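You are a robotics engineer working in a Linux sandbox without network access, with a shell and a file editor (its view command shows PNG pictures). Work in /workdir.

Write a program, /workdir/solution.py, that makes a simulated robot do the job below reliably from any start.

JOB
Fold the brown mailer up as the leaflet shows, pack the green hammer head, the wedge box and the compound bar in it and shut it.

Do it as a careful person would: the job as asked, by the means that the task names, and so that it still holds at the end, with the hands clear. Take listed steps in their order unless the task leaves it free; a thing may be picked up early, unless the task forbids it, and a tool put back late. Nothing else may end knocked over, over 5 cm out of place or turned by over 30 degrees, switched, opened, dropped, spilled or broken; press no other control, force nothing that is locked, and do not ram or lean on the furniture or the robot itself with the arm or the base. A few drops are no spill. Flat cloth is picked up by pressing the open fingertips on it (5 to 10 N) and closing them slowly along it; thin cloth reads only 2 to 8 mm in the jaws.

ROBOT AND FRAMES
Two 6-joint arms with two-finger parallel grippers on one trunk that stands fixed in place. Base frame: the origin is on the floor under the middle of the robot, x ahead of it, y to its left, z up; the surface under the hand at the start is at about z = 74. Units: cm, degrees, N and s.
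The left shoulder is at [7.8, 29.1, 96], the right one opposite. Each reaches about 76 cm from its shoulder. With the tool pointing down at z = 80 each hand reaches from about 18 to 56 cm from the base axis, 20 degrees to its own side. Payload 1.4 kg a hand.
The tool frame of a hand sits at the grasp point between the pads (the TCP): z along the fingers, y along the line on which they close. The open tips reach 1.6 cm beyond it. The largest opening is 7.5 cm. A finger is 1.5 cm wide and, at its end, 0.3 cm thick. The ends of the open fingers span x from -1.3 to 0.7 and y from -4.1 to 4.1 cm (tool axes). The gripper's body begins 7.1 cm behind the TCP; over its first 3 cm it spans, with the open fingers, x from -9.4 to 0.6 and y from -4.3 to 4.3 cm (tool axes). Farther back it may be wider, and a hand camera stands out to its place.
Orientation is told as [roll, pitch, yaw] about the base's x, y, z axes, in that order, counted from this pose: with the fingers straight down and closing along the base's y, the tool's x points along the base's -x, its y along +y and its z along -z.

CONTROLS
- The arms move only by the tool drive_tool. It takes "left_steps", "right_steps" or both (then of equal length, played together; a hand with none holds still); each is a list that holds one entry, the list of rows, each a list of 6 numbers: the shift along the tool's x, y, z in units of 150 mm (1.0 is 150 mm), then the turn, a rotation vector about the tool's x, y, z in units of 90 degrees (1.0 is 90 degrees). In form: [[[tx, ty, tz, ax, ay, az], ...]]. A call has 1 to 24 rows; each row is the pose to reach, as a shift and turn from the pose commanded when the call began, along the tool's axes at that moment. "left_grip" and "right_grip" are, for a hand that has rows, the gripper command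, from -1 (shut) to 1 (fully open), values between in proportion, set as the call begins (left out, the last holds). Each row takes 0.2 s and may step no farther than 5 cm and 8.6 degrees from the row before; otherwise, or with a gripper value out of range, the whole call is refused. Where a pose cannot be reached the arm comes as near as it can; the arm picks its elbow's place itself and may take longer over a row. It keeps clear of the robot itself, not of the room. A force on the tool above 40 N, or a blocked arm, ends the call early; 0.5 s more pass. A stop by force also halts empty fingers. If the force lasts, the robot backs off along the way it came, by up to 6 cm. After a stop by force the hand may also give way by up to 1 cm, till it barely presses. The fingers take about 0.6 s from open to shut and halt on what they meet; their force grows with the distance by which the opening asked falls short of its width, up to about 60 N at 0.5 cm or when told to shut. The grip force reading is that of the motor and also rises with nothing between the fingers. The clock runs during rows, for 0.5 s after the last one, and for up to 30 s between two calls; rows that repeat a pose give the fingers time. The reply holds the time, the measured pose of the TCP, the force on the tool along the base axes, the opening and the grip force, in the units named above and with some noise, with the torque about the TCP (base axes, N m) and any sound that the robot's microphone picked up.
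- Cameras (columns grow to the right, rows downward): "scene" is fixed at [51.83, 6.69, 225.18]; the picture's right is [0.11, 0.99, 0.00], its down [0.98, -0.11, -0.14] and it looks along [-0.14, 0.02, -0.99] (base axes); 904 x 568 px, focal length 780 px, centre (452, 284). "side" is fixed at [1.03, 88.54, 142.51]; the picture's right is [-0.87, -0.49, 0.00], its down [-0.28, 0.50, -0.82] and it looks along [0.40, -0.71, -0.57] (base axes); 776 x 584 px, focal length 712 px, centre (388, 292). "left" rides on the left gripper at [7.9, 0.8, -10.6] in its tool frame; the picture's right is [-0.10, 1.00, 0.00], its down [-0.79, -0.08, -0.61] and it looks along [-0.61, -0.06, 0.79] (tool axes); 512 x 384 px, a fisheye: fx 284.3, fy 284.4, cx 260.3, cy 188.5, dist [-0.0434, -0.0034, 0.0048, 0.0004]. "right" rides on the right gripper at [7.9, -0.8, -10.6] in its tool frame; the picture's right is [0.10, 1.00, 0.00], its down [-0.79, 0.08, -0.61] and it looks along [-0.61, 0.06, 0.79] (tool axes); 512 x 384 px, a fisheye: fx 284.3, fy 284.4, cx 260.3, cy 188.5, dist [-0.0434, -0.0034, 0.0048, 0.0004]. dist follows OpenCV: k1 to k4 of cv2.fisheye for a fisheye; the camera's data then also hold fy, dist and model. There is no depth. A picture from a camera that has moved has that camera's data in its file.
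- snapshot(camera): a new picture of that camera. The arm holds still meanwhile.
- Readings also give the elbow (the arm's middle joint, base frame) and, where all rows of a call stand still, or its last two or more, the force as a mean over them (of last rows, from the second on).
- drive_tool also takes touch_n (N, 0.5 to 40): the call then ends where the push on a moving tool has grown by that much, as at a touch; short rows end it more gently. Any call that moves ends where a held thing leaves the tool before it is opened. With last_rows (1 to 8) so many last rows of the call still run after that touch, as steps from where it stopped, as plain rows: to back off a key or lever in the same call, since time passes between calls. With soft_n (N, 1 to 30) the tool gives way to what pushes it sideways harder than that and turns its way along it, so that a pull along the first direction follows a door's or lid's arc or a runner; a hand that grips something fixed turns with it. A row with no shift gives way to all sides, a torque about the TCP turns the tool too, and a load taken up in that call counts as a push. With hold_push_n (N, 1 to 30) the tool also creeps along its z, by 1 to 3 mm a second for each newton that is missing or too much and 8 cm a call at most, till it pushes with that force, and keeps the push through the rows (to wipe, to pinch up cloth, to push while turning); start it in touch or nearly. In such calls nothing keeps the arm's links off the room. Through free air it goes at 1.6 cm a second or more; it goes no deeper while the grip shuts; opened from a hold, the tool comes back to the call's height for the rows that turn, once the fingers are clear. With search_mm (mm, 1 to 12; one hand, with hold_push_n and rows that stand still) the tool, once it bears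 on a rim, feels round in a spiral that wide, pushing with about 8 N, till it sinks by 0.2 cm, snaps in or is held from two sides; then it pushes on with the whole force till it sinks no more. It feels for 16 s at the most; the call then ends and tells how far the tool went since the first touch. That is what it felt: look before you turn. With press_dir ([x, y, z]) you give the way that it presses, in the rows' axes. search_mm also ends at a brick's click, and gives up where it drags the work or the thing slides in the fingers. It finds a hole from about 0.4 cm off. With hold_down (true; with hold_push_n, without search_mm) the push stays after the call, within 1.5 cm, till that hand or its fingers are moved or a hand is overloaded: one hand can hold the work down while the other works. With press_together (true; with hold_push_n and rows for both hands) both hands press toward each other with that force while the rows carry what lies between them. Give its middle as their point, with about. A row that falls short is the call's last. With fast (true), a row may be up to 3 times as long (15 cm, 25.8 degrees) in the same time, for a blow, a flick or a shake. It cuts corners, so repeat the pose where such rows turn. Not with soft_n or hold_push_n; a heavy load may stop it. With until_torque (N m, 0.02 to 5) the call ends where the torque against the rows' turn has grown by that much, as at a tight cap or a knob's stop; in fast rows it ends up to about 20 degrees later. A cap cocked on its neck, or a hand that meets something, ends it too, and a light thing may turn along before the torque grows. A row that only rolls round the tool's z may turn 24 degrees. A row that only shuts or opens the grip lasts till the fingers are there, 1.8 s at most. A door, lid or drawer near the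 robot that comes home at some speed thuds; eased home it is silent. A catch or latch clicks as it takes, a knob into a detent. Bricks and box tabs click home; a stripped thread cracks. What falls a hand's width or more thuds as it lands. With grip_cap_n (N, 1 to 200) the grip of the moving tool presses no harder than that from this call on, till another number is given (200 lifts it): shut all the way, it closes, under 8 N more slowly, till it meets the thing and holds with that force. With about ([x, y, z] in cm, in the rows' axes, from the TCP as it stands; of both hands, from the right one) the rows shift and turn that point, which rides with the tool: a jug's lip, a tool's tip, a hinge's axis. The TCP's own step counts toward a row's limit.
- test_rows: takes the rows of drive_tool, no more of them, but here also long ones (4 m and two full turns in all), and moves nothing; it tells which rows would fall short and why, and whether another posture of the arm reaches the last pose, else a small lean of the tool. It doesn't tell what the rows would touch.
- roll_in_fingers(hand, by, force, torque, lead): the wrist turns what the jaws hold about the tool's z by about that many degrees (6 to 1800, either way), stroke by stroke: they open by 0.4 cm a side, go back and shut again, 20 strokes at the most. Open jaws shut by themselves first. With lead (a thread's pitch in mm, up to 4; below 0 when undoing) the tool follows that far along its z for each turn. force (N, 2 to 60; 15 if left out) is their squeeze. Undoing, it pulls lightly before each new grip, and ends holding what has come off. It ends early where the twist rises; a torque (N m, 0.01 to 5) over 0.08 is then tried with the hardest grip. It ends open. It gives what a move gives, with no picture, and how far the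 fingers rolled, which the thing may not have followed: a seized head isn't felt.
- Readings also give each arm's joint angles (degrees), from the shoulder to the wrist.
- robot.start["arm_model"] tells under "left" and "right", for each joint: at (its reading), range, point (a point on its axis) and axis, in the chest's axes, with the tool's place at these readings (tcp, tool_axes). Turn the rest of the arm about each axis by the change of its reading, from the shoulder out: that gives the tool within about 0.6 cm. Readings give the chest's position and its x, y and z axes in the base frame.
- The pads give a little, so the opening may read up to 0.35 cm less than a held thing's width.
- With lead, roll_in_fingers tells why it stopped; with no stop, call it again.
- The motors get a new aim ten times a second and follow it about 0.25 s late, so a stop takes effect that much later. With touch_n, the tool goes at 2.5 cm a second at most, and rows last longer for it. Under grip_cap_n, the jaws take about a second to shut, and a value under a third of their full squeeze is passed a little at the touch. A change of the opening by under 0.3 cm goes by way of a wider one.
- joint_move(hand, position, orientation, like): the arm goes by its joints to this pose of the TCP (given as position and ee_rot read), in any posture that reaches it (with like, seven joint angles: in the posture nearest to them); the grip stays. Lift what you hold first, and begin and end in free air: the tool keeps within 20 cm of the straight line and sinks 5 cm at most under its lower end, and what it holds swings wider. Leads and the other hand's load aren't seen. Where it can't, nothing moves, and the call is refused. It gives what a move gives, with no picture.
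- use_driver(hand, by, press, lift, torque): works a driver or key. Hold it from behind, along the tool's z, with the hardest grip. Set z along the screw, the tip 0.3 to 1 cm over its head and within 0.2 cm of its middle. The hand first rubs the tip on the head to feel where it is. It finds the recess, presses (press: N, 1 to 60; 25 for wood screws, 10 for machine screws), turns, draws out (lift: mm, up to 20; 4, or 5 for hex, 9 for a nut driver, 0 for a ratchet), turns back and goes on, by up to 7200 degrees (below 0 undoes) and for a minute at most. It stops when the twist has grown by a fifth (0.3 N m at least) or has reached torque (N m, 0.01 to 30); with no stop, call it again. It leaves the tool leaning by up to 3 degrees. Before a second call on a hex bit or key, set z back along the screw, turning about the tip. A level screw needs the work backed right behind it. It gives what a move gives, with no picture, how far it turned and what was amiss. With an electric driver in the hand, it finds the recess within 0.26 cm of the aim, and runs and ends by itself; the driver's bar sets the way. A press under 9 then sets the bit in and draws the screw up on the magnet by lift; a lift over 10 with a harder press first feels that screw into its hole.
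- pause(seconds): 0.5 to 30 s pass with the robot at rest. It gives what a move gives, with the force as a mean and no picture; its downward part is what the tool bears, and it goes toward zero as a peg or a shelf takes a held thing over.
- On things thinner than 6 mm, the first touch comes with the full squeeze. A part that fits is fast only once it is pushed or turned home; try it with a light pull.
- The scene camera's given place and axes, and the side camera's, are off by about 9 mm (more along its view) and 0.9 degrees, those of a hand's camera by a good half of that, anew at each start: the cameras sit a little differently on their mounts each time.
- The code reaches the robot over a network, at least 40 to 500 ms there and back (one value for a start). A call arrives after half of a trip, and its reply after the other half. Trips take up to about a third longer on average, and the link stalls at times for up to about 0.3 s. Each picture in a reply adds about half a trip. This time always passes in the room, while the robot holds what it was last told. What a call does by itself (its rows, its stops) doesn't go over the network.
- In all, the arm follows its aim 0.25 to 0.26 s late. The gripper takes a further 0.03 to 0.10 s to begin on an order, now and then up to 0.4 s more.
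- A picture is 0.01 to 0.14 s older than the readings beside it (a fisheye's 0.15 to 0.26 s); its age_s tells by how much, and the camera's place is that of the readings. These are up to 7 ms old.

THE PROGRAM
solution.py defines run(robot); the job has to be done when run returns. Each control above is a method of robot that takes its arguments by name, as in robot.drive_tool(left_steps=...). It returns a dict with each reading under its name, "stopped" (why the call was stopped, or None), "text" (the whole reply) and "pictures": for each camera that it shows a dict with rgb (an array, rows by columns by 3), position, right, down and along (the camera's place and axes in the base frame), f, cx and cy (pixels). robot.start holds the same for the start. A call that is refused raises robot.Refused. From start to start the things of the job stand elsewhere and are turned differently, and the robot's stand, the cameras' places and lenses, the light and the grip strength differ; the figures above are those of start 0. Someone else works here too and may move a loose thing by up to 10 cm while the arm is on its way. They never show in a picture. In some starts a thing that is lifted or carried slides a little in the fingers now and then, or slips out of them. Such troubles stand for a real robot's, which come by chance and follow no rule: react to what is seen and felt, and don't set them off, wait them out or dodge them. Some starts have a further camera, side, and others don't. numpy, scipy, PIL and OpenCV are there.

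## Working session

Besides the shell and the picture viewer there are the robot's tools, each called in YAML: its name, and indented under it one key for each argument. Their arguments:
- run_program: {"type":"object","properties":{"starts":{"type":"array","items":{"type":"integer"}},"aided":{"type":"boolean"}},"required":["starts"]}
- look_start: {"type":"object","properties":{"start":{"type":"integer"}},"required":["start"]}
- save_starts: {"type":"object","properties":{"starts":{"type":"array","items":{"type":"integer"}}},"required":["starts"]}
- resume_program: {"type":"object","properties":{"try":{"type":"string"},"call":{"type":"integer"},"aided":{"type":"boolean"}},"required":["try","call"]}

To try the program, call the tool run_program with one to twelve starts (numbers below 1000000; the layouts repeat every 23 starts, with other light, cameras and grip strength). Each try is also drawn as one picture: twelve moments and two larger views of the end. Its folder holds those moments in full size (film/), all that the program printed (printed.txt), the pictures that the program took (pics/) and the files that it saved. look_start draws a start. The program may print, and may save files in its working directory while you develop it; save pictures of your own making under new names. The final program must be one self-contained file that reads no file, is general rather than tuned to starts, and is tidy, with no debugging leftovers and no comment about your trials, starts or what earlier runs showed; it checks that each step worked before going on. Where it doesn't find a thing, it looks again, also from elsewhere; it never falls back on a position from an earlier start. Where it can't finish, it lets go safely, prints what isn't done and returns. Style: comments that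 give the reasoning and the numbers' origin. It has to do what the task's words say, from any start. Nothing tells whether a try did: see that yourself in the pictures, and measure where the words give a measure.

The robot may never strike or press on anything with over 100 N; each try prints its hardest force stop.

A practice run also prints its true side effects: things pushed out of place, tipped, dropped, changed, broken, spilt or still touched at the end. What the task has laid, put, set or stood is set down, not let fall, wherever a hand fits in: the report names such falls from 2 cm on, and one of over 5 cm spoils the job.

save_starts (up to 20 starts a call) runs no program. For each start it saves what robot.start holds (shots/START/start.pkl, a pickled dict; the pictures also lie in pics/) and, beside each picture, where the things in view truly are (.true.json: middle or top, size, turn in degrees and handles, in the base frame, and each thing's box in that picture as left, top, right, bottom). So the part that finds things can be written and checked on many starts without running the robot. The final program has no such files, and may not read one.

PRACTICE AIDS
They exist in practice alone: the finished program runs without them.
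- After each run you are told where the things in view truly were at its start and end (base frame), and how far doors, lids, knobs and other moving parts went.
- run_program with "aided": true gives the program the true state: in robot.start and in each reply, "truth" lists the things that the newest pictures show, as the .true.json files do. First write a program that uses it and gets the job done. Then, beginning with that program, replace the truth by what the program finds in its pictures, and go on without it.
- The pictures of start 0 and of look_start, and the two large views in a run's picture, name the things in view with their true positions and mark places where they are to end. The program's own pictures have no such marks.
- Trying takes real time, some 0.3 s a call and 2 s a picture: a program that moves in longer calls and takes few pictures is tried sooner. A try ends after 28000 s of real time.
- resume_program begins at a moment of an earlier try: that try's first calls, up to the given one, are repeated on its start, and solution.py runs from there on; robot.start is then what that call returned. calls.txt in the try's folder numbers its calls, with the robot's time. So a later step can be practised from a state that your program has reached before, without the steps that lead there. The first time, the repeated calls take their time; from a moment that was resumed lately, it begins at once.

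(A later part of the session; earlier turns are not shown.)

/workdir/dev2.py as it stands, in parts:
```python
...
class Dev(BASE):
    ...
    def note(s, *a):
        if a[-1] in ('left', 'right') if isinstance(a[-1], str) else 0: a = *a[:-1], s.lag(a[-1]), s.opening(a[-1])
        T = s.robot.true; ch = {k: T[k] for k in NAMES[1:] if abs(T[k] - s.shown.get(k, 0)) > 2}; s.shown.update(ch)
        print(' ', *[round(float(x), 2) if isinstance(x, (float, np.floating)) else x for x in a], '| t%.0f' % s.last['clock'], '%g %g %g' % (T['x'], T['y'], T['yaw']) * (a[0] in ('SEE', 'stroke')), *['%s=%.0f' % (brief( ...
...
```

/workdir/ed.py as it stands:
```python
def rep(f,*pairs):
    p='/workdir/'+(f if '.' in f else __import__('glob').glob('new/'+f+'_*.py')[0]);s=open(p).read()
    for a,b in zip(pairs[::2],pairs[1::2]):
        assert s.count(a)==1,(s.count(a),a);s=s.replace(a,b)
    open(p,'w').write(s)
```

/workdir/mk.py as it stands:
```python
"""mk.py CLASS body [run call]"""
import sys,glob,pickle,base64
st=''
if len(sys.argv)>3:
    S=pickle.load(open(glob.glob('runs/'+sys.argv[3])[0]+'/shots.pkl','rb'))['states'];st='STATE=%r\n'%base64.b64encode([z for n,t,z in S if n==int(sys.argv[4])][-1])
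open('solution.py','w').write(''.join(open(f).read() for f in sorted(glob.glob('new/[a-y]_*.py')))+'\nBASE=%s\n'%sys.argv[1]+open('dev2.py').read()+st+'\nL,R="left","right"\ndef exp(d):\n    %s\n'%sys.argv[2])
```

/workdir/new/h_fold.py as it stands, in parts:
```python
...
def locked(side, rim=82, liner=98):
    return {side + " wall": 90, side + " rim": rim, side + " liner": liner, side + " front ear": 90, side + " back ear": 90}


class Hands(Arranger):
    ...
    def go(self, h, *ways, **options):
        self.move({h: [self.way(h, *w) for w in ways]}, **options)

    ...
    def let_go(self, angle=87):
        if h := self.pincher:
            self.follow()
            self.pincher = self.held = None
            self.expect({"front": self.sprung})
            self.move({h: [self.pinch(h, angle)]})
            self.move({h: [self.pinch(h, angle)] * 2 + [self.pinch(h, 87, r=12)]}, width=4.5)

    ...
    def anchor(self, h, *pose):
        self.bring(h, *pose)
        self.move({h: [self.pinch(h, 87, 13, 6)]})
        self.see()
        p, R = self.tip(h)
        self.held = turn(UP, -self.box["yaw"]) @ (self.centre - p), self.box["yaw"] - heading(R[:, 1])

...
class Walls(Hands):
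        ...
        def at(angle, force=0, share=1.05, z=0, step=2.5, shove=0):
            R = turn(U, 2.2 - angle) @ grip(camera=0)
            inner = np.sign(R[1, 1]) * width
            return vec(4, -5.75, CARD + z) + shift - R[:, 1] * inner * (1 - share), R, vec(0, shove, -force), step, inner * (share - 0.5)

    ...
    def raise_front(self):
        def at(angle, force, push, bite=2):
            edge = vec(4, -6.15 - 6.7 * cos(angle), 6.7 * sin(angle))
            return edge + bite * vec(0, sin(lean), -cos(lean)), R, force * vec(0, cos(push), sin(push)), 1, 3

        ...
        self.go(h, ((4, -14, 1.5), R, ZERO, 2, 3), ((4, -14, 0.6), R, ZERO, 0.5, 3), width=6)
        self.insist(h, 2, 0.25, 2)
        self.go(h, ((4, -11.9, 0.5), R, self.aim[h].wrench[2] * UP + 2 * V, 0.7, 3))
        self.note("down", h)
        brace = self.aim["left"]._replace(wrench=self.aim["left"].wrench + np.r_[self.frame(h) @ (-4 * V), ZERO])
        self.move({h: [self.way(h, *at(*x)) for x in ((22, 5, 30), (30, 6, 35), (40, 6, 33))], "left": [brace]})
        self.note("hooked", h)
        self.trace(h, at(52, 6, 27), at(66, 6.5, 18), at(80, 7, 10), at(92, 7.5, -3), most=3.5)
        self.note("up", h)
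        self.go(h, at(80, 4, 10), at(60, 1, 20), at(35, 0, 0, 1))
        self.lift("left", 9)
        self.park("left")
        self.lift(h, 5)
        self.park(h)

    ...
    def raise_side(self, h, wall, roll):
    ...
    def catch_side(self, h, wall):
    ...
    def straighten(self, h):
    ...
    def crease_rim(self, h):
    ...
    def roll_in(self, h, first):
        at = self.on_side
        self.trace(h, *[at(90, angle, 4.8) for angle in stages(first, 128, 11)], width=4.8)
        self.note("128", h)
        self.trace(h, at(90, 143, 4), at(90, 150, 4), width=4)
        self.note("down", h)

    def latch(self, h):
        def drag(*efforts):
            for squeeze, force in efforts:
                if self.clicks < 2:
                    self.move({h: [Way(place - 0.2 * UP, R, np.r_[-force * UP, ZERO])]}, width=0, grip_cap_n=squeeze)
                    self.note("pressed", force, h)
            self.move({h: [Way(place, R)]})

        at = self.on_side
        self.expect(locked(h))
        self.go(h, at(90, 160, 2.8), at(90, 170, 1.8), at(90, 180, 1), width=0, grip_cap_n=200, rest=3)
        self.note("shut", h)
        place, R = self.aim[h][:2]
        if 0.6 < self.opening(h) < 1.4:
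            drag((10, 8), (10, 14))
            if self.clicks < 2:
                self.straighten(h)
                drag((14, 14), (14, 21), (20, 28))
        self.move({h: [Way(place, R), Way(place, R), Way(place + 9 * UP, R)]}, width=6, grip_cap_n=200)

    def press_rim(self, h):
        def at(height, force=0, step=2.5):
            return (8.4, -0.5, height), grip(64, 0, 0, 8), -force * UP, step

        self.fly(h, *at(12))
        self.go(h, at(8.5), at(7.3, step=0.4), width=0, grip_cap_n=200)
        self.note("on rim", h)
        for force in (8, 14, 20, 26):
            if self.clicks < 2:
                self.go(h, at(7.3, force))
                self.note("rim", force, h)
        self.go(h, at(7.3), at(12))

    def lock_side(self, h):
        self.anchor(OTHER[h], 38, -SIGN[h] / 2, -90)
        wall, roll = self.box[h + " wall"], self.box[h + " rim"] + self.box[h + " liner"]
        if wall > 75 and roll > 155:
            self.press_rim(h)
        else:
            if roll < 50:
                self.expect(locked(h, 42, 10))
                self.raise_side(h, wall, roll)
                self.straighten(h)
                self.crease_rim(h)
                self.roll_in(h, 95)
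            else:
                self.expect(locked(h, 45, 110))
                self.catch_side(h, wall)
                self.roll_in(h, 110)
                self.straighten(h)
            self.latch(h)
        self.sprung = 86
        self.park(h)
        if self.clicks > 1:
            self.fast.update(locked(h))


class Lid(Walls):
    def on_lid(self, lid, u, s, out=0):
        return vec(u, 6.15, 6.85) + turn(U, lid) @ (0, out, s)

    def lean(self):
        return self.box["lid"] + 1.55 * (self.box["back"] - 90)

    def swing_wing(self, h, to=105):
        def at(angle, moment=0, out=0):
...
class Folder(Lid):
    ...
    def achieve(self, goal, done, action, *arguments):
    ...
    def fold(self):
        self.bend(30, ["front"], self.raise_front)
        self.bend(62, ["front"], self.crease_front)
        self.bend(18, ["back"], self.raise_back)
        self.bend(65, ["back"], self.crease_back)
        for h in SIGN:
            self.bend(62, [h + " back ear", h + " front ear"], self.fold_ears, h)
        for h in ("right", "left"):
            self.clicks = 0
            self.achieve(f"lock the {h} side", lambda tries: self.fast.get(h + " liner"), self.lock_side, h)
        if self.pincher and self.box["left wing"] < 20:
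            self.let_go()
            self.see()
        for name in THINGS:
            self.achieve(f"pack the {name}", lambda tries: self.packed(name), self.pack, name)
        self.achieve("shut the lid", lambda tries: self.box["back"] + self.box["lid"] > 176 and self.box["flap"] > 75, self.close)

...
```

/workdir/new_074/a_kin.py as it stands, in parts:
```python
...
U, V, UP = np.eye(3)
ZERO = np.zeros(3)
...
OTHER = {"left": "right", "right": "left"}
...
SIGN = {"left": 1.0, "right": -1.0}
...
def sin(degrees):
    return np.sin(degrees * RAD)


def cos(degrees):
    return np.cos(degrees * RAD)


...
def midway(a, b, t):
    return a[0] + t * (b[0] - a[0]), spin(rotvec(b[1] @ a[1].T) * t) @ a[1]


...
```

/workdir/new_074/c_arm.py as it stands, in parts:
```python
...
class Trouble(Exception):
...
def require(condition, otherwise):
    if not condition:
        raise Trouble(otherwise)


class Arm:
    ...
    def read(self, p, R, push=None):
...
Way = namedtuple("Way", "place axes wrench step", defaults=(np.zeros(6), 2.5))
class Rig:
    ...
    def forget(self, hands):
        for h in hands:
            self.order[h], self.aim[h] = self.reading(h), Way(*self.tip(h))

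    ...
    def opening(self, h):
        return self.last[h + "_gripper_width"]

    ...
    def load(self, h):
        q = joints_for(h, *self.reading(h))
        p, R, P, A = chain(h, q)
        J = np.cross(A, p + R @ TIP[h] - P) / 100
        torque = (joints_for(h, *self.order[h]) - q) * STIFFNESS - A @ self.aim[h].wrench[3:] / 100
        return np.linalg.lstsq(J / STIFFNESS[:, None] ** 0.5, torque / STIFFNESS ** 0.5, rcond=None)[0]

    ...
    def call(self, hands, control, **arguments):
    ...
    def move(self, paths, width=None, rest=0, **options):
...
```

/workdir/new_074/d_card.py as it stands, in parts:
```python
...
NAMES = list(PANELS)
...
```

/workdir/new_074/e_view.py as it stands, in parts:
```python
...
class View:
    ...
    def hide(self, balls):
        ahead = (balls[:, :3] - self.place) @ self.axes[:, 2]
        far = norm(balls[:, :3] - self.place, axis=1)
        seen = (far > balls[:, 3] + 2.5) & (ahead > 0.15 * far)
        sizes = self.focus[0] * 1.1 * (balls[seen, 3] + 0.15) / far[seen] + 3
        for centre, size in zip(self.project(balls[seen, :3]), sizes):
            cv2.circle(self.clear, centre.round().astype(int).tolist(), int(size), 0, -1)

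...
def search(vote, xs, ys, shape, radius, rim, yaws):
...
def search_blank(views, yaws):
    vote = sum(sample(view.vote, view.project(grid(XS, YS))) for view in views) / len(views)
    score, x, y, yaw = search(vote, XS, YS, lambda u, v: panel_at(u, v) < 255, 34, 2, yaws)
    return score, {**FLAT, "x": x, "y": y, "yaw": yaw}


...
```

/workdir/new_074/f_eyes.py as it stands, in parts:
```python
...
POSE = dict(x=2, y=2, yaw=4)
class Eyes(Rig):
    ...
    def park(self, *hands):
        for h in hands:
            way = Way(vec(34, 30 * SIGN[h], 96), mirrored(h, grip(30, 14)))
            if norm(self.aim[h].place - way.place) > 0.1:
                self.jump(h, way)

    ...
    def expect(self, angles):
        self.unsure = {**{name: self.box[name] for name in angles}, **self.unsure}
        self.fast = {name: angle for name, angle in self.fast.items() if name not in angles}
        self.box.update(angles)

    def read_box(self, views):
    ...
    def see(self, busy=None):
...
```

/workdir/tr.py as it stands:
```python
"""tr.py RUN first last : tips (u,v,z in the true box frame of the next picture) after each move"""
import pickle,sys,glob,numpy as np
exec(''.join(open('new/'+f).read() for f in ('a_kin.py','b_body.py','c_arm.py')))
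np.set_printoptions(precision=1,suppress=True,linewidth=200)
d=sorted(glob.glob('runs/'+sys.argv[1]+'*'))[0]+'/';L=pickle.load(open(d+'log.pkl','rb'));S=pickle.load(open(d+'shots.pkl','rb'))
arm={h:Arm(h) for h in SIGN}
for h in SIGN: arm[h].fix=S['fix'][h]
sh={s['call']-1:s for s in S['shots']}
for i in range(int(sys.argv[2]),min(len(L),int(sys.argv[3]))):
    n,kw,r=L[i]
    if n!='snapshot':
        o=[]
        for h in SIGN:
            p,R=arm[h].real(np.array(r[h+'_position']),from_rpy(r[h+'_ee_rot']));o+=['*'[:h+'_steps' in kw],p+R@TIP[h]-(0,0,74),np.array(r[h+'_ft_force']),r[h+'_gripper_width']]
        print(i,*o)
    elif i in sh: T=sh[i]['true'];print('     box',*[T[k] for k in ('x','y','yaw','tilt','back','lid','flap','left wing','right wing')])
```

```bash
cd /workdir; grep -v stale runs/077*/notes.txt | cut -c1-130; python3 tr.py 077 0 99 | grep box
```

```text
  s1 [0.4 0.1 1.1] [-0.   0.1  0.2] 7.23 | t672  fr=87 ba=91 li=20 fl=97 Rfe=90 Rbe=90 Rw=90 Rr=80 Rl=100 Rg=95 Lfe=90 Lbe=90 Lw=9
  s1 [ 0.8 -0.1  2.1] [ 0.1 -0.2  0.5] 6.02 | t674  fl=109
  s2 30 27.25 103.96 [0.8 0.2 2.2] [-0.  -0.1  0.1] 6.0 | t676  li=26
  s2 38 35.7 104.72 [0.8 0.4 2.6] [-0.1 -0.1  0.2] 6.0 | t678  li=35
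  s2 44 40.8 106.16 [0.8 0.2 3. ] [-0.1 -0.2  0.1] 6.02 | t680  li=40 fl=111
  s2 51 47.52 106.48 [ 0.8 -0.1  3.5] [-0.1 -0.3  0.1] 6.02 | t682  li=48
  s2 56 52.05 105.96 [ 0.6 -0.2  3.5] [-0.1 -0.2 -0. ] 6.0 | t683  li=52
  s2 62 57.61 106.54 [ 0.5 -0.5  3.6] [-0.1 -0.3 -0.1] 6.0 | t684  li=58
  s2 66 61.56 106.7 [ 0.3 -0.7  3.6] [-0.2 -0.3 -0.1] 6.0 | t686  li=62
  s4 [-0.2  0.7  1.5] 6.01 | t688  li=84 fl=94
  s5 [-0.3 -0.   0.4] 7.47 | t691  li=91 fl=88
  SEE 11 0.96 | t698 39.2 0 -88
     box 39.3 0.0 -87.0 0 91.1 19.7 96.6 96.3 94.6
     box 39.2 0.0 -88.0 0 91.1 19.2 108.7 96.2 94.5
     box 39.2 0.0 -88.0 0 91.1 26.0 109.2 96.2 94.5
     box 39.2 0.0 -88.0 0 91.1 34.7 110.1 96.2 94.5
     box 39.2 0.0 -88.0 0 91.1 40.3 111.1 96.2 94.5
     box 39.2 0.0 -88.0 0 91.1 47.5 111.6 96.2 94.5
     box 39.2 0.0 -88.0 0 91.1 52.1 111.5 96.2 94.5
     box 39.2 0.0 -88.0 0 91.1 58.0 112.4 96.2 94.5
     box 39.2 0.0 -88.0 0 91.1 61.8 112.4 96.2 94.5
     box 39.2 0.0 -88.0 0 91.1 84.1 94.3 96.2 94.5
     box 39.2 0.0 -88.0 0 91.1 91.1 88.5 96.2 94.5
     box 39.2 0.0 -88.0 0 91.1 91.1 88.5 96.2 94.5
     box 39.2 0.0 -88.0 0 91.1 91.1 88.5 96.2 94.5
```

```bash
cd /workdir; cat > /tmp/e.py <<'E'
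from ed import rep
rep('h','at(lid, 108, 6)','at(lid, 106, 6)','0.1 * (108 - flap)','0.1 * (104 - flap)','flap > 99','flap > 96')
import pickle
L=pickle.load(open('runs/074_start1/log.pkl','rb'))
for i,(n,kw,r) in enumerate(L):
    if 'out of reach' in r['text']: print(i,{k:(len(v[0]) if 'steps' in k else v) for k,v in kw.items()},[l for l in r['text'].split('\n') if not l.startswith(('left_','right_','chest'))])
E
PYTHONPATH=. python3 /tmp/e.py; sed -n '/^#167 /,/^#.* crease_front/p' runs/074_start1/notes.txt | cut -c1-100;  grep -A3 '^#412' runs/071_start22/notes.txt | cut -c1-150; python3 mk.py Folder "peek(d); d.lock_side(R); d.see(); print(d.clicks)" 071_start22 412
```

```text
188 {'right_steps': 5, 'right_grip': 0.6000000000000001} ['clock: 213.1', "right hand out of reach, approached as far as the arm can: row 4 (row 4: the arm would meet the robot's body; short by 0.3 cm and 0.0 degrees)", "right joints allow a turn about the tool's z of: [50.0, 0.0]"]
#167 raise_front
  route [array([ 38., -12., -86.])] 3.42 | t178 
  nip 6.35 [-0.1  0.4  0.2] 6.34 | t190 
  nip 6.5 [-0.1  0.5  0.2] 6.18 | t198 
  SEE 44 0.97 | t203 37.2 -12 -84 fr=18
  lean 18 | t203 
   >> right hand out of reach, approached as far as the arm can: row 4 (row 4: the arm would meet th
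Trouble with the step 'fold the front': a pose was out of reach.
  SEE 45 0.98 | t223 37.2 -12 -84
#199 raise_front
  lean 18 | t223 
  down [-0.   0.1  0.1] 6.01 | t234 
  hooked [-0.1  0.3  0. ] 6.02 | t236 
  up [-0.1 -0.6 -0.2] 6.01 | t240 
  SEE 46 0.97 | t249 37.3 -12 -83 fr=52
#219 crease_front
#412 lock_side right
  SEE 60 0.91 !Rfe 90.5 !Rl 24.5 | t462 40.1 0.5 -89 fr=86 ba=74 Rfe=84
  up [-0.   0.2  0.1] 7.5 | t469 
  caught [ 0.1  0.1 -0.3] 4.79 | t472 
```

resume_program:
  try: "071_start22"
  call: 412
  aided: true

```text
start 22: the program ran to its end; ended at 490 s after 46 calls; force stops 0; side effects: post box right side is still touched; post box right inner is still touched; picture: runs/078_start22/film.png
truly, at the start (base frame, cm): brown mailer middle [32.6, 18.2, 74.1], turned -125.0 degrees; green hammer head middle [46.8, 49.6, 75.1], turned -29.0 degrees; brown mailer inside top [32.9, 18.0, 74.3], turned -125.0 degrees; wedge box middle [27.3, -20.2, 74.9], turned -135.0 degrees; compound bar middle [56.7, -9.2, 74.9], turned -151.0 degrees; brown mailer left front ear middle [32.1, 34.0, 74.1], turned to -0.0 degrees (shut 90.0, open 0.0); brown mailer left wall top middle [42.5, 32.5, 74.1], turned to 0.0 degrees (shut 90.0, open 0.0); brown mailer left outer wall middle [40.4, 29.5, 74.1], turned to 0.0 degrees (shut 90.0, open 0.0); brown mailer right inner wall middle [20.6, 0.9, 74.1], turned to 0.0 degrees (shut 90.0, open 0.0); brown mailer right back ear middle [33.0, 2.4, 74.1], turned to 0.0 degrees (shut 90.0, open 0.0); brown mailer right wall top middle [22.7, 3.9, 74.1], turned to 0.0 degrees (shut 90.0, open 0.0); brown mailer left inner wall middle [44.5, 35.5, 74.1], turned to 0.0 degrees (shut 90.0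, open 0.0); brown mailer right outer wall middle [24.8, 6.9, 74.1], turned to 0.0 degrees (shut 90.0, open 0.0); brown mailer right lid wing middle [41.5, -2.2, 74.1], turned to 0.0 degrees (shut 90.0, open 0.0); brown mailer front wall middle [24.8, 23.6, 74.1], turned to 0.0 degrees (shut 90.0, open 0.0); brown mailer left back ear middle [47.5, 23.4, 74.1], turned to 0.0 degrees (shut 90.0, open 0.0)
truly, at the end (base frame, cm): brown mailer middle [39.2, 1.6, 74.2], turned -89.0 degrees; green hammer head middle [46.8, 49.6, 75.1], turned -29.0 degrees; brown mailer inside top [39.6, 1.6, 74.4], turned -89.0 degrees; wedge box middle [40.2, -39.8, 74.9], turned 163.0 degrees; compound bar middle [52.2, -39.7, 74.9], turned 168.0 degrees; brown mailer right inner wall middle [39.4, -6.2, 79.1], turned to 106.2 degrees (shut 90.0, open 0.0); brown mailer right front ear middle [35.2, -8.5, 78.0], turned to 89.3 degrees (shut 90.0, open 0.0); brown mailer right outer wall middle [39.5, -8.7, 77.6], turned to 89.1 degrees (shut 90.0, open 0.0); brown mailer right wall top middle [39.5, -8.6, 81.3], turned to 31.4 degrees (shut 90.0, open 0.0); brown mailer right back ear middle [43.7, -8.3, 78.1], turned to 89.3 degrees (shut 90.0, open 0.0); brown mailer left lid wing middle [48.1, 13.6, 86.5], turned to 1.3 degrees (shut 90.0, open 0.0); brown mailer front wall middle [32.3, 1.5, 77.4], turned to 76.5 degrees (shut 90.0, open 0.0); brown mailer back wall middle [46.2, 1.8, 77.5], turned to 75.9 degrees (shut 90.0, open 0.0); brown mailer left back ear middle [43.3, 12.4, 77.9], turned to 75.3 degrees (shut 90.0, open 0.0); brown mailer right lid wing middle [48.7, -9.8, 86.7], turned to 0.1 degrees (shut 90.0, open 0.0); brown mailer left wall top middle [38.8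, 19.0, 74.2], turned to 0.6 degrees (shut 90.0, open 0.0)
truly, parts that move: brown mailer left front ear turns from 90 (shut) to 0 (open) degrees: -0 at the start, -0 to 78.8 on the way, 78.5 at the end; brown mailer left wall top turns from 90 (shut) to 0 (open) degrees: 0 at the start, 0 to 0.8 on the way, 0.6 at the end; brown mailer left outer wall turns from 90 (shut) to 0 (open) degrees: 0 at the start, 0 to 3.3 on the way, 0.7 at the end; brown mailer right inner wall turns from 90 (shut) to 0 (open) degrees: 0 at the start, 0 to 121 on the way, 106.2 at the end; brown mailer right back ear turns from 90 (shut) to 0 (open) degrees: 0 at the start, 0 to 96.1 on the way, 89.3 at the end; brown mailer right wall top turns from 90 (shut) to 0 (open) degrees: 0 at the start, -0.1 to 66.6 on the way, 31.4 at the end; brown mailer left inner wall turns from 90 (shut) to 0 (open) degrees: 0 at the start, 0 to 0.3 on the way, 0.2 at the end; brown mailer right outer wall turns from 90 (shut) to 0 (open) degrees: 0 at the start, 0 to 90.4 on the way, 89.1 at the end
FAIL lock the right side Trouble('stopped in row 4 (right hand): the held thing left the tool; the commanded pose is now the measured one') [('lock_side', 1453), ('straighten', 1368), ('prop', 1355), ('go', 1056), ('move', 327), ('drive', 336), ('call', 295)]
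```

```bash
cd /workdir; grep -v stale runs/078*/notes.txt | cut -c1-150
```

```text
  SEE 0 0.9 !fr 91.3 !Rfe 90.4 !Rl 26.5 | t462 38.7 0.7 -90 fr=84 ba=75 Rfe=82 Rbe=89 Rw=87 Rr=66 Rl=69 Lfe=79 Lbe=75
  up [0.  0.2 0.1] 7.49 | t469  ba=71 Rfe=90 Rbe=94 Rw=90 Rr=36 Rl=67
  caught [ 0.1  0.1 -0.2] 4.81 | t473 
  128 [0.5 0.5 0.1] 4.81 | t476  Rbe=89 Rr=24 Rl=102
  down [ 0.6  0.5 -1.1] 4.22 | t479  Rl=108
  free [ 0.5  0.4 -1.1] 4.18 | t483  fr=76 ba=74 Rr=27
   >> stopped in row 6 (right hand): the held thing left the tool; the commanded pose is now the measured one
   >> stopped in row 5 (right hand): the held thing left the tool; the commanded pose is now the measured one
   >> stopped in row 4 (right hand): the held thing left the tool; the commanded pose is now the measured one
FAIL lock the right side Trouble('stopped in row 4 (right hand): the held thing left the tool; the commanded pose is now the measured one') [('lock_si
```

```bash
cd /workdir; cat > /tmp/e.py <<'E'
from ed import rep
s=open('new/h_fold.py').read()
a=s.index('    def lock_side(self, h):');b=s.index('class Lid')
s=s[:a]+'''    def loose_sides(self):
        return [h for h in ("right", "left") if not self.fast.get(h + " liner")]

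    def lock_side(self):
        h = min(self.loose_sides(), key=lambda side: self.box[side + " wall"] > 15)
        self.anchor(OTHER[h], 38, -SIGN[h] / 2, -90)
        wall, roll = self.box[h + " wall"], self.box[h + " rim"] + self.box[h + " liner"]
        self.clicks = 0
        if wall > 75 and roll > 155:
            self.press_rim(h)
        else:
            if roll < 50:
                self.expect(locked(h, 42, 10))
                self.raise_side(h, wall, roll)
                self.straighten(h)
                self.crease_rim(h)
            else:
                self.expect(locked(h, 45, 70))
                self.catch_side(h, wall)
            self.roll_in(h, 95 if roll < 50 else 110)
            self.latch(h)
        self.park(h)
        if self.clicks > 1 or wall > 85 and roll > 170:
            self.sprung = 86
            self.fast.update(locked(h))


'''+s[b:]
open('new/h_fold.py','w').write(s)
rep('h','''        self.note("up", h)
        self.go(h, at(90, 45''','''        self.note("up", h)
        self.straighten(h)
        self.go(h, at(90, 45''',
'''        for h in ("right", "left"):
            self.clicks = 0
            self.achieve(f"lock the {h} side", lambda tries: self.fast.get(h + " liner"), self.lock_side, h)
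        if self.pincher and self.box["left wing"] < 20:
            self.let_go()
            self.see()
''','''        self.achieve("lock the first side", lambda tries: len(self.loose_sides()) < 2, self.lock_side)
        self.achieve("lock the second side", lambda tries: not self.loose_sides(), self.lock_side)
        self.let_go()
        self.see()
''')
E
PYTHONPATH=. python3 /tmp/e.py; python3 mk.py Folder "peek(d); d.achieve('x',lambda t: t>2 or not d.loose_sides(), d.lock_side)" 071_start22 412
```

```text
(no output)
```

resume_program:
  try: "071_start22"
  call: 412
  aided: true

```text
start 22: the program ran to its end; ended at 612 s after 249 calls; force stops 0; side effects: post box front is still touched; post box right side is still touched; post box right inner is still touched; picture: runs/079_start22/film.png
truly, at the start (base frame, cm): brown mailer middle [32.6, 18.2, 74.1], turned -125.0 degrees; green hammer head middle [46.8, 49.6, 75.1], turned -29.0 degrees; brown mailer inside top [32.9, 18.0, 74.3], turned -125.0 degrees; wedge box middle [27.3, -20.2, 74.9], turned -135.0 degrees; compound bar middle [56.7, -9.2, 74.9], turned -151.0 degrees; brown mailer left front ear middle [32.1, 34.0, 74.1], turned to -0.0 degrees (shut 90.0, open 0.0); brown mailer left wall top middle [42.5, 32.5, 74.1], turned to 0.0 degrees (shut 90.0, open 0.0); brown mailer left outer wall middle [40.4, 29.5, 74.1], turned to 0.0 degrees (shut 90.0, open 0.0); brown mailer right inner wall middle [20.6, 0.9, 74.1], turned to 0.0 degrees (shut 90.0, open 0.0); brown mailer right back ear middle [33.0, 2.4, 74.1], turned to 0.0 degrees (shut 90.0, open 0.0); brown mailer right wall top middle [22.7, 3.9, 74.1], turned to 0.0 degrees (shut 90.0,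 open 0.0); brown mailer left inner wall middle [44.5, 35.5, 74.1], turned to 0.0 degrees (shut 90.0, open 0.0); brown mailer right outer wall middle [24.8, 6.9, 74.1], turned to 0.0 degrees (shut 90.0, open 0.0); brown mailer right lid wing middle [41.5, -2.2, 74.1], turned to 0.0 degrees (shut 90.0, open 0.0); brown mailer front wall middle [24.8, 23.6, 74.1], turned to 0.0 degrees (shut 90.0, open 0.0); brown mailer left back ear middle [47.5, 23.4, 74.1], turned to 0.0 degrees (shut 90.0, open 0.0)
truly, at the end (base frame, cm): brown mailer middle [31.0, -21.1, 90.7], turned -65.0 degrees; green hammer head middle [46.8, 49.6, 75.1], turned -29.0 degrees; brown mailer inside top [31.4, -20.9, 90.6], turned -65.0 degrees; wedge box middle [40.2, -39.8, 74.9], turned 163.0 degrees; compound bar middle [52.2, -39.7, 74.9], turned 168.0 degrees; brown mailer right front ear middle [33.6, -30.6, 96.2], turned to 89.2 degrees (shut 90.0, open 0.0); brown mailer right outer wall middle [36.8, -29.7, 94.4], turned to 87.4 degrees (shut 90.0, open 0.0); brown mailer right inner wall middle [36.2, -27.4, 95.2], turned to 95.2 degrees (shut 90.0, open 0.0); brown mailer right wall top middle [38.1, -28.7, 97.6], turned to 52.2 degrees (shut 90.0, open 0.0); brown mailer right back ear middle [39.7, -28.0, 92.8], turned to 89.1 degrees (shut 90.0, open 0.0); brown mailer front wall middle [27.1, -22.5, 96.6], turned to 84.6 degrees (shut 90.0, open 0.0); brown mailer right lid wing middle [47.1, -25.9, 99.3], turned to 1.2 degrees (shut 90.0, open 0.0); brown mailer back wall middle [37.7, -18.0, 90.6], turned to 84.4 degrees (shut 90.0, open 0.0); brown mailer lid middle [42.2, -15.3, 98.3], turned to -1.1 degrees (shut 90.0, open 0.0); brown mailer left front ear middle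 [25.2, -12.4, 94.7], turned to 89.5 degrees (shut 90.0, open 0.0); brown mailer left inner wall middle [28.4, -11.5, 93.1], turned to 99.2 degrees (shut 90.0, open 0.0)
truly, parts that move: brown mailer left front ear turns from 90 (shut) to 0 (open) degrees: -0 at the start, -0 to 90.8 on the way, 89.5 at the end; brown mailer left wall top turns from 90 (shut) to 0 (open) degrees: 0 at the start, 0 to 89 on the way, 80.1 at the end; brown mailer left outer wall turns from 90 (shut) to 0 (open) degrees: 0 at the start, 0 to 90.4 on the way, 89.6 at the end; brown mailer right inner wall turns from 90 (shut) to 0 (open) degrees: 0 at the start, 0 to 116 on the way, 95.2 at the end; brown mailer right back ear turns from 90 (shut) to 0 (open) degrees: 0 at the start, 0 to 90 on the way, 89.1 at the end; brown mailer right wall top turns from 90 (shut) to 0 (open) degrees: 0 at the start, 0 to 73.9 on the way, 52.2 at the end; brown mailer left inner wall turns from 90 (shut) to 0 (open) degrees: 0 at the start, 0 to 110.6 on the way, 99.2 at the end; brown mailer right outer wall turns from 90 (shut) to 0 (open) degrees: 0 at the start, 0 to 90.4 on the way, 87.4 at the end
FAIL x Trouble('the mailer does not look as it should') [('achieve', 1669), ('see', 1760), ('see', 798), ('require', 215)]
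```

```bash
cd /workdir; grep -v stale runs/079*/notes.txt | cut -c1-130
```

```text
#0 lock_side
  SEE 0 0.89 !Rfe 90.4 !Rr 80.2 !Rl 24.5 | t463 40.9 0.3 -84 fr=88 ba=76 Rfe=80 Rbe=89 Rw=51 Rr=38 Rl=69 Lfe=79 Lbe=75
  SEE 2 0.91 !Rfe 90.4 !Rbe 89.5 !Rr 80.3 !Rl 24.7 | t474 38.7 0.1 -90 fr=84 ba=72 Rbe=75
  under [-0.1  0.2  0.2] 0.01 | t481  fr=81
  up [ 0.3  0.2 -0.1] 6.79 | t488  fr=86 Rfe=83 Lfe=89 Lbe=88 Lw=87 Lr=7 Ll=6
  half [-0.3  0.2  0.2] 6.79 | t492  Lbe=95 Lw=90 Lr=38 Ll=14
  free [-0.4  0.3  0.3] 6.79 | t496  fr=81 Rfe=80 Rw=47 Ll=10
  propped [-0.  -0.   0.2] 0.0 | t502  ba=86 li=2 Rbe=83 Lbe=90 Lr=36
  unpropped [-0.5  0.3  0.4] 6.78 | t506 
  SEE 10 0.89 !Lfe 83.9 | t508 38.1 -1 -93 ba=83
  retaken [-0.5  0.4  0.4] 6.78 | t518  fr=88 Rfe=85 Rbe=80
  two [-1.4  0.4  1.2] 2.43 | t519  Lr=52 Ll=13
  crease 9 [-1.7  0.5  0.3] 2.45 | t521  Lr=65 Ll=18
  crease 14 [-1.7  0.5  0.4] 2.45 | t523  Lr=74
  crease 18 [-1.7  0.5  0.5] 2.45 | t524 
  back [-0.4  0.3  0.3] 2.43 | t526  Lr=69 Ll=13
  level [0.3 0.3 0.8] 6.06 | t529  Lr=82 Ll=24
  128 [-0.5  0.5  0.5] 4.75 | t532  Lw=88 Lr=87 Ll=48
  down [-0.3  0.9  0.7] 3.97 | t535  Ll=66
  shut [-0.2  0.7 -0.5] 0.81 | t537  Lr=69 Ll=111
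  pressed 8 [-0.2  0.8 -0.5] 0.94 | t539  Lr=80 Ll=101
   >> heard: click, click
  pressed 14 [-0.2  0.8  0.3] 0.95 | t541 
  SEE 24 0.92 !Rfe 90.3 !Rbe 89.4 !Rr 80.1 !Rl 24.6 | t547 38.2 -1 -93
#150 lock_side
  SEE 26 0.93 !Rfe 90.3 !Rbe 89.3 !Rr 80.6 !Rl 25.1 | t553 38.2 -1.1 -93
  SEE 28 0.9 !fr 104.1 !Rfe 90.3 !Rbe 89.3 !Rl 24.9 | t564 38 0.9 -90
  up [0.  0.1 0.1] 7.48 | t571  Rfe=90 Rbe=90 Rw=90
  caught [ 0.   0.1 -0.2] 4.79 | t575 
  128 [-0.7  1.1  1.3] 4.79 | t578  fr=86 Rw=88 Rr=45 Rl=103
  down [-0.6  1.2  0.8] 3.99 | t580  Rr=54 Rl=106
  shut [-0.2  1.1 -0.2] 0.82 | t583  Rw=90 Rr=64 Rl=116
  pressed 8 [-0.1  1.3 -0.2] 0.86 | t584 
  pressed 14 [-0.1  1.3  0.6] 0.95 | t586  Rr=70 Rl=110
  pressed 14 [-0.2  1.3  0.6] 0.95 | t590 
  pressed 21 [-0.2  1.5  1.1] 0.95 | t592  Rr=74 Rl=107
   >> right hand out of reach, approached as far as the arm can: row 1 (row 1: the arm would meet the robot's body; short by 0.4 c
Trouble with the step 'x': a pose was out of reach.
  again 0.04 | t611  li=-1 Rw=87 Rr=52 Rl=95
FAIL x Trouble('the mailer does not look as it should') [('achieve', 1669), ('see', 1760), ('see', 798), ('require', 215)]
```

```bash
cd /workdir; cat > /tmp/e.py <<'E'
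import pickle,glob,re
for f in sorted(glob.glob('runs/0[4-7]*/log.pkl')):
  L=pickle.load(open(f,'rb'))
  for i,(n,kw,r) in enumerate(L):
    if 'out of reach' in r['text']:
        l=[l for l in r['text'].split('\n') if 'out of reach' in l][0];h=l.split()[0]
        print(f[5:16],i,len(kw[h+'_steps'][0]),h,re.sub('the arm would meet the ','',l.split('can: ')[1])[:110],'commanded' in r['text'],*[L[j][2].get(h+'_ft_force',[0]*3)[2] for j in (i-1,i,min(i+1,len(L)-1))])
E
python3 /tmp/e.py | tail -12
```

```text
040_start18 92 7 right row 2 (row 2: robot's body; short by 0.3 cm and 0.0 degrees) False 0.7 2.2 0
050_start0/ 161 5 right row 5 (row 5: robot's body; short by 0.8 cm and 10.0 degrees) False 0 -0.4 -0.4
050_start1/ 199 9 right row 2 (row 2: robot's body; short by 1.3 cm and 0.0 degrees) False -0.3 -1.0 -1.0
050_start21 180 5 right row 5 (row 5: robot's body; short by 0.6 cm and 8.0 degrees) False 0 0.0 0.0
050_start9/ 243 9 right row 2 (row 2: robot's body; short by 0.6 cm and 0.0 degrees) False 0.3 -1.4 -1.4
052_start0/ 174 5 right row 5 (row 5: robot's body; short by 0.6 cm and 0.0 degrees) False -0.3 1.3 0.8
052_start0/ 189 5 right row 5 (row 5: robot's body; short by 0.4 cm and 0.0 degrees) False -0.5 0.4 0.9
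052_start0/ 204 5 right row 4 (row 4: robot's body; short by 0.3 cm and 0.0 degrees) False 0.1 0.4 0.2
052_start0/ 219 5 right row 4 (row 4: robot's body; short by 0.4 cm and 0.0 degrees) False -0.6 1.9 0.9
053_start1/ 183 5 right row 4 (row 4: robot's body; short by 0.4 cm and 0.0 degrees) False -0.2 0.1 1.0
074_start1/ 188 5 right row 4 (row 4: robot's body; short by 0.3 cm and 0.0 degrees) False -0.1 2.3 1.3
079_start22 228 2 right row 1 (row 1: robot's body; short by 0.4 cm and 1.0 degrees) False 0 19.5 21.6
```

```bash
cd /workdir; grep -rhao "out of reach, approached as far as the arm can: rows[^(]*" runs/*/log.pkl runs/*/printed.txt 2>/dev/null | sort | uniq | head -5; cat > /tmp/e.py <<'E'
from ed import rep
rep('c','def call(self, hands, control,','def call(self, control,',
'''        if self.last["stopped"] or "out of reach" in self.last["text"]:
            self.forget(SIGN if self.last["stopped"] else hands)
            raise Trouble(self.last["stopped"] or "a pose was out of reach")
''','''        if self.last["stopped"]:
            self.forget(SIGN)
            raise Trouble(self.last["stopped"])
''','self.call([h], self.robot','self.call(self.robot','self.call(poses, self.robot','self.call(self.robot',
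'''                poses = {h: rows[24:] for h, rows in poses.items()}
''','''                poses = {h: rows[24:] for h, rows in poses.items()}
                short = re.findall(rf"(\\w+) hand out of reach[^(]*\\b{min(count, 24)}\\b", self.last["text"])
                self.forget(short)
                require(not short, "a pose was out of reach")
''')
rep('h','width=min(7.5, self.opening(h) + 2.5)','width=7 * (self.opening(h) > 0.08)')
E
PYTHONPATH=. python3 /tmp/e.py;  python3 mk.py Folder "peek(d); d.achieve('x',lambda t: t>1 or not d.loose_sides(), d.lock_side)" 079_start22 150; sed -n '1p;$p' runs/079*/calls.txt | cut -c1-100
```

```text
1 1.0 s joint_move
661 611.5 s snapshot
```

resume_program:
  try: "079_start22"
  call: 562
  aided: true

```text
start 22: the program ran to its end; ended at 631 s after 137 calls; force stops 1, the hardest at 40 N; side effects: post box front is still touched; picture: runs/080_start22/film.png
truly, at the start (base frame, cm): brown mailer middle [32.6, 18.2, 74.1], turned -125.0 degrees; green hammer head middle [46.8, 49.6, 75.1], turned -29.0 degrees; brown mailer inside top [32.9, 18.0, 74.3], turned -125.0 degrees; wedge box middle [27.3, -20.2, 74.9], turned -135.0 degrees; compound bar middle [56.7, -9.2, 74.9], turned -151.0 degrees; brown mailer left front ear middle [32.1, 34.0, 74.1], turned to -0.0 degrees (shut 90.0, open 0.0); brown mailer left wall top middle [42.5, 32.5, 74.1], turned to 0.0 degrees (shut 90.0, open 0.0); brown mailer left outer wall middle [40.4, 29.5, 74.1], turned to 0.0 degrees (shut 90.0, open 0.0); brown mailer right inner wall middle [20.6, 0.9, 74.1], turned to 0.0 degrees (shut 90.0, open 0.0); brown mailer right back ear middle [33.0, 2.4, 74.1], turned to 0.0 degrees (shut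 90.0, open 0.0); brown mailer right wall top middle [22.7, 3.9, 74.1], turned to 0.0 degrees (shut 90.0, open 0.0); brown mailer left inner wall middle [44.5, 35.5, 74.1], turned to 0.0 degrees (shut 90.0, open 0.0); brown mailer right outer wall middle [24.8, 6.9, 74.1], turned to 0.0 degrees (shut 90.0, open 0.0); brown mailer right lid wing middle [41.5, -2.2, 74.1], turned to 0.0 degrees (shut 90.0, open 0.0); brown mailer front wall middle [24.8, 23.6, 74.1], turned to 0.0 degrees (shut 90.0, open 0.0); brown mailer left back ear middle [47.5, 23.4, 74.1], turned to 0.0 degrees (shut 90.0, open 0.0)
truly, at the end (base frame, cm): brown mailer middle [39.0, 2.1, 74.2], turned -90.0 degrees; green hammer head middle [46.8, 49.6, 75.1], turned -29.0 degrees; brown mailer inside top [39.4, 2.1, 74.3], turned -90.0 degrees; wedge box middle [40.2, -39.8, 74.9], turned 163.0 degrees; compound bar middle [52.2, -39.7, 74.9], turned 168.0 degrees; brown mailer left front ear middle [35.4, 12.1, 77.5], turned to 89.5 degrees (shut 90.0, open 0.0); brown mailer front wall middle [32.7, 2.1, 77.5], turned to 86.2 degrees (shut 90.0, open 0.0); brown mailer left inner wall middle [39.0, 11.7, 77.7], turned to 99.1 degrees (shut 90.0, open 0.0); brown mailer left outer wall middle [39.0, 12.4, 77.5], turned to 89.6 degrees (shut 90.0, open 0.0); brown mailer left wall top middle [39.0, 12.1, 80.9], turned to 80.2 degrees (shut 90.0, open 0.0); brown mailer left back ear middle [42.7, 12.1, 77.6], turned to 89.5 degrees (shut 90.0, open 0.0); brown mailer back wall middle [45.5, 2.1, 77.5], turned to 85.0 degrees (shut 90.0, open 0.0); brown mailer right front ear middle [35.5, -7.9, 77.5], turned to 89.5 degrees (shut 90.0, open 0.0); brown mailer right inner wall middle [39.1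, -7.6, 77.7], turned to 98.6 degrees (shut 90.0, open 0.0); brown mailer lid middle [46.3, 2.1, 86.8], turned to 0.0 degrees (shut 90.0, open 0.0); brown mailer left lid wing middle [46.2, 13.8, 86.9], turned to 1.1 degrees (shut 90.0, open 0.0)
truly, parts that move: brown mailer left front ear turns from 90 (shut) to 0 (open) degrees: -0 at the start, -0 to 90.8 on the way, 89.5 at the end; brown mailer left wall top turns from 90 (shut) to 0 (open) degrees: 0 at the start, 0 to 89 on the way, 80.2 at the end; brown mailer left outer wall turns from 90 (shut) to 0 (open) degrees: 0 at the start, 0 to 90.4 on the way, 89.6 at the end; brown mailer right inner wall turns from 90 (shut) to 0 (open) degrees: 0 at the start, 0 to 118.7 on the way, 98.6 at the end; brown mailer right back ear turns from 90 (shut) to 0 (open) degrees: 0 at the start, 0 to 90 on the way, 89.5 at the end; brown mailer right wall top turns from 90 (shut) to 0 (open) degrees: 0 at the start, 0 to 81.8 on the way, 80.7 at the end; brown mailer left inner wall turns from 90 (shut) to 0 (open) degrees: 0 at the start, 0 to 110.6 on the way, 99.1 at the end; brown mailer right outer wall turns from 90 (shut) to 0 (open) degrees: 0 at the start, 0 to 90.3 on the way, 89.6 at the end
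  SEE 21 0.94 !fr 96.9 | t629 39 2.1 -90
```

```bash
cd /workdir; grep -v stale runs/080*/notes.txt | cut -c1-130; grep -rhao "as far as the arm can: [^(]*" runs/*/log.pkl runs/*/printed.txt 2>/dev/null | sort | uniq | awk 'length>32' | head -3
```

```text
#0 lock_side
  SEE 0 0.93 !Rfe 90.3 !Rbe 89.3 !Rr 80.5 !Rl 25.0 | t553 38.3 -1.1 -93 fr=88 ba=84 Rfe=84 Rbe=80 Rw=44 Rr=38 Rl=69 Lfe=90 Lbe=90 
  SEE 2 0.85 !fr 102.7 !Rfe 90.3 !Rbe 89.3 !Rl 24.9 | t564 38.2 0.7 -90
  up [0.1 0.1 0.1] 7.49 | t572  Rfe=90 Rbe=90 Rw=89
  caught [-0.   0.1 -0.2] 4.82 | t575 
  128 [-0.8  1.2  1.4] 4.8 | t578  fr=86 Rr=48 Rl=102
  down [-0.5  1.2  0.7] 4.03 | t581  Rr=54 Rl=106
  shut [-0.1  1.1 -0.1] 0.84 | t583  Rr=61 Rl=119
  pressed 8 [-0.1  1.2 -0.1] 0.89 | t585 
  pressed 14 [-0.1  1.2  0.6] 0.92 | t587  Rr=68 Rl=112
  pressed 14 [-0.1  1.2  0.6] 0.92 | t590 
  pressed 21 [-0.3  1.6  1. ] 0.9 | t593  Rr=70 Rl=110
   >> right hand out of reach, approached as far as the arm can: row 2 (row 2: the arm would meet the robot's body; short by 1.6 c
Trouble with the step 'x': a pose was out of reach.
   >> stopped in row 1 (right hand): the force on the tool passed its limit at 40 N (the readings are from after the stop); the co
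  SEE 13 0.94 !Rr 84.9 !Rl 93.1 | t606 38.4 2 -90 Rr=74 Rl=105
#94 lock_side
  SEE 15 0.94 !fr 97.0 !Rl 93.1 | t616 39 2.1 -90
  on rim [ 0.1 -0.1 -0.2] 0.0 | t620 
  rim 8 [-0.  -0.   0.2] 0.0 | t622 
  rim 14 [-0.2  0.1  0.5] 0.0 | t624  Rr=79 Rl=100
   >> heard: click, click
  rim 20 [-0.3  0.3  0.8] 0.0 | t625  Rr=82
  SEE 21 0.94 !fr 96.9 | t629 39 2.1 -90
```

```bash
cd /workdir; cat > /tmp/e.py <<'E'
from ed import rep
rep('c','''                short = re.findall(rf"(\\w+) hand out of reach[^(]*\\b{min(count, 24)}\\b", self.last["text"])
                self.forget(short)
                require(not short, "a pose was out of reach")
''','''                if short := re.search(rf"(\\w+) hand out of reach[^(]*\\b{min(count, 24)}\\b.*short by ([\\d.]+) cm", self.last["text"]):
                    order, reading = self.order[short[1]], self.reading(short[1])
                    self.order[short[1]] = midway(order, reading, min(1, float(short[2]) / norm(order[0] - reading[0])))
                    raise Trouble("a pose was out of reach")
''')
s=open('new/h_fold.py').read()
a=s.index('    def latch(self, h):');b=s.index('    def press_rim')
s=s[:a]+'''    def latch(self, h):
        at = self.on_side
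        self.expect(locked(h))
        self.go(h, at(90, 160, 2.8), at(90, 170, 1.8), at(90, 180, 1), width=0, grip_cap_n=200, rest=3)
        self.note("shut", h)
        place, R = self.aim[h][:2]
        for squeeze, force in ((10, 8), (10, 14), (14, 20)):
            if self.clicks < 2 and 0.6 < self.opening(h) < 1.4:
                self.move({h: [Way(place - 0.2 * UP, R, np.r_[-force * UP, ZERO])]}, width=0, grip_cap_n=squeeze)
                self.note("pressed", force, h)
        self.move({h: [Way(place, R)]})
        self.move({h: [Way(place, R), Way(place, R), Way(place + 9 * UP, R)]}, width=6, grip_cap_n=200)

'''+s[b:]
open('new/h_fold.py','w').write(s)
E
PYTHONPATH=. python3 /tmp/e.py; cat > /tmp/a.py <<'E'
import pickle,sys,glob,json,numpy as np
exec(''.join(open(f).read() for f in sorted(glob.glob('new/[a-e]_*.py'))))
for d in sorted(glob.glob('runs/07[14]_*')+glob.glob('runs/055_*')):
    S=pickle.load(open(d+'/shots.pkl','rb'))['shots'];o=[]
    for s in [s for s in S if s['tag'].endswith('find_blank')]:
        sc=[]
        for k,(c,p,pose) in enumerate(zip(s['cams'],s['pics'],s['poses'])):
            f=glob.glob(d+'/pics/%03d_%s.png'%(s['call']-len(s['cams'])+k+1,c))
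            if not f: continue
            v=View(c,{**p,'rgb':cv2.imread(f[0])[...,::-1]},pose[2]);v.place,v.axes=pose[:2];v.hide(s['balls']);sc.append(v)
        if len(sc)==len(s['cams']) and len(o)<2:
            score,box=search_blank(sc,range(-180,180,4));o.append('%.2f(%d)'%(score,len(sc))+str([round(float(search_blank([v],[box['yaw']])[0]),2) for v in sc]))
    print(d[5:],*o)
E
python3 /tmp/a.py
```

```text
055_start11 0.90(4)[1.17, 0.79, 1.01, 0.98] 1.04(4)[1.17, 0.78, 1.12, 1.15]
055_start2 0.86(4)[1.01, 1.02, 0.81, 1.01] 1.00(4)[1.07, 1.11, 0.92, 1.05]
055_start3 0.84(4)[1.15, 0.96, 0.74, 0.8] 1.04(4)[1.2, 0.97, 1.03, 0.97]
055_start5 0.88(4)[1.13, 1.03, 1.0, 0.76] 1.00(4)[1.17, 0.99, 0.97, 1.11]
055_start6 0.82(4)[1.09, 0.89, 1.02, 0.77]
055_start7 0.80(4)[1.14, 0.93, 0.72, 0.96] 0.91(4)[1.16, 0.92, 0.76, 0.98]
055_start8 0.97(4)[1.17, 1.19, 1.06, 1.07] 1.16(4)[1.22, 1.21, 1.12, 1.09]
055_start9 0.86(4)[1.13, 0.88, 1.01, 0.83]
071_start12 0.68(4)[0.7, 0.99, 0.63, 0.84] 1.10(4)[1.17, 1.13, 1.08, 1.05]
071_start13 0.92(4)[1.16, 1.06, 0.98, 0.77]
071_start14 0.81(4)[1.15, 0.85, 0.74, 0.85]
071_start15 0.76(4)[0.86, 0.95, 0.63, 0.9] 0.98(4)[1.13, 0.95, 0.93, 0.92]
071_start16 0.78(4)[1.12, 0.72, 0.83, 0.86] 1.01(4)[1.16, 0.76, 1.12, 1.03]
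071_start17 0.94(4)[1.07, 1.13, 0.81, 0.83] 1.10(4)[1.15, 1.18, 1.07, 1.06]
071_start18 0.77(4)[1.1, 0.74, 0.96, 0.7]
071_start20 0.93(4)[1.15, 0.93, 0.89, 1.0]
071_start21 0.94(4)[1.13, 0.95, 0.83, 1.03] 0.96(4)[1.16, 0.94, 0.81, 1.01]
071_start22 0.88(4)[1.15, 0.89, 0.77, 0.97]
071_start3 0.83(4)[1.15, 0.95, 0.73, 0.79] 1.02(4)[1.16, 0.97, 1.04, 0.99]
074_start1 0.90(4)[1.14, 0.82, 1.01, 0.97]
074_start10 0.88(4)[1.13, 0.79, 1.05, 1.05] 1.01(4)[1.13, 0.79, 1.09, 1.06]
074_start12 0.68(4)[0.7, 0.99, 0.64, 0.84] 0.86(4)[0.9, 0.92, 0.8, 0.8]
074_start19 0.91(4)[1.11, 0.95, 1.05, 1.01]
074_start2 0.85(4)[1.01, 1.02, 0.81, 1.01] 1.06(4)[1.19, 0.87, 1.12, 1.09]
074_start22 0.88(4)[1.15, 0.89, 0.78, 0.97]
074_start4 0.67(4)[0.8, 0.95, 0.84, 0.68] 0.76(4)[0.85, 1.0, 0.77, 0.68]
074_start5 0.88(4)[1.13, 1.03, 1.0, 0.77] 1.01(4)[1.17, 0.99, 0.98, 1.11]
```

```bash
cd /workdir; for s in $(seq 0 25); do ls shots/$s/pics 2>/dev/null | grep -q side || echo -n "noside $s; "; done; cat > vw.py <<'E'
import pickle,sys,glob,json,numpy as np
exec(''.join(open(f).read() for f in sorted(glob.glob('new/[a-h]_*.py'))))
np.set_printoptions(precision=1,suppress=True,linewidth=200,legacy='1.25')
def views(d,s,skip=()):
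    sc=[]
    for k,(c,p,pose) in enumerate(zip(s['cams'],s['pics'],s['poses'])):
        f=glob.glob(d+'/pics/%03d_%s.png'%(s['call']-len(s['cams'])+k+1,c))
        if f and c not in skip:
            v=View(c,{**p,'rgb':cv2.imread(f[0])[...,::-1]},pose[2]);v.place,v.axes=pose[:2];v.hide(s['balls']);sc.append(v)
    return sc
def eyes(s):
    e=Folder.__new__(Folder);e.box,e.unsure,e.fast=dict(s['box']),dict(s['unsure']),dict(s['fast']);return e
E
cat > /tmp/a.py <<'E'
exec(open('vw.py').read())
rng=np.random.default_rng(0)
for d in ['runs/074_start22','runs/074_start4']:
    S=pickle.load(open(d+'/shots.pkl','rb'))['shots'];o=[]
    for i,s in enumerate(S):
        if s.get('used') and len(s['cams'])==4:
            v=views(d,s,('side',))
            if len(v)<3: continue
            e=eyes(s);a=rng.uniform(0,360);e.box['x']+=10*cos(a);e.box['y']+=10*sin(a);e.box['yaw']+=rng.uniform(-20,20)
            c,b=e.read_box(v);o.append('%d:%.2f/%.1f/%.0f'%(i,c,max(abs(b[k]-s['seen'][k]) for k in POSE),max(abs(b[k]-s['seen'][k]) for k in NAMES[1:])))
    print(d,*o)
E
time python3 /tmp/a.py; ls runs/074_start22/pics | wc -l
```

```text
runs/074_start22 49:0.84/3.7/46
runs/074_start4
380
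real	0m0.931s
user	0m1.036s
sys	0m0.074s
```

```bash
cd /workdir; ls runs/074_start22/pics | grep png | tail -60 | tr '\n' ' ' | sed 's/.png//g'; ls shots/3/pics; df -h . | tail -1
```

```text
453_side 454_left 483_scene 484_side 485_left 489_scene 490_side 491_left 492_right 495_left 505_left 508_scene 509_side 510_left 511_right 514_right 524_right 527_scene 528_side 529_left 530_right 533_right 543_right 546_scene 547_side 548_left 549_right 556_scene 557_side 558_left 569_scene 570_side 571_left 583_scene 584_side 585_left 589_scene 590_side 591_left 592_right 599_scene 600_side 601_right 609_scene 610_side 611_right 622_scene 623_side 624_right 626_scene 627_side 628_right 639_scene 640_side 641_left 642_right 670_scene 671_side 672_left 673_right 000_left.json
000_left.png
000_left.true.json
000_right.json
000_right.png
000_right.true.json
000_scene.json
000_scene.png
000_scene.true.json
000_side.json
000_side.png
000_side.true.json
/dev/vda        252G  7.7G   74G  10% /
```

```bash
cd /workdir; python3 - <<'E'
s=open('vw.py').read()
s=s.replace("f=glob.glob(d+'/pics/%03d_%s.png'%(s['call']-len(s['cams'])+k+1,c))","f=[s['files'][k]];assert c in f[0]")
s+='''def shots(d):
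    S=pickle.load(open(d+'/shots.pkl','rb'))['shots'];F=sorted(glob.glob(d+'/pics/*.png'),key=lambda f:int(f.split('/')[-1].split('_')[0]));F=F[len(F)-sum(len(s['cams']) for s in S):]
    for s in S: s['files'],F=F[:len(s['cams'])],F[len(s['cams']):]
    return S
'''
open('vw.py','w').write(s)
E
sed -i "s|S=pickle.load(open(d+'/shots.pkl','rb'))\['shots'\]|S=shots(d)|" /tmp/a.py; time python3 /tmp/a.py
```

```text
runs/074_start22 43:0.97/0.0/0 44:0.98/0.0/0 45:0.91/0.0/0 48:0.97/0.0/0 49:0.95/0.0/0 50:0.91/0.0/0 53:0.95/0.0/2 59:0.94/0.0/5 62:0.95/0.0/0 65:0.95/0.0/0 68:0.95/0.0/0 71:0.95/0.0/2 75:0.96/0.0/0 80:0.98/0.0/0 81:0.98/0.0/0
runs/074_start4
real	0m7.022s
user	0m6.987s
sys	0m0.114s
```

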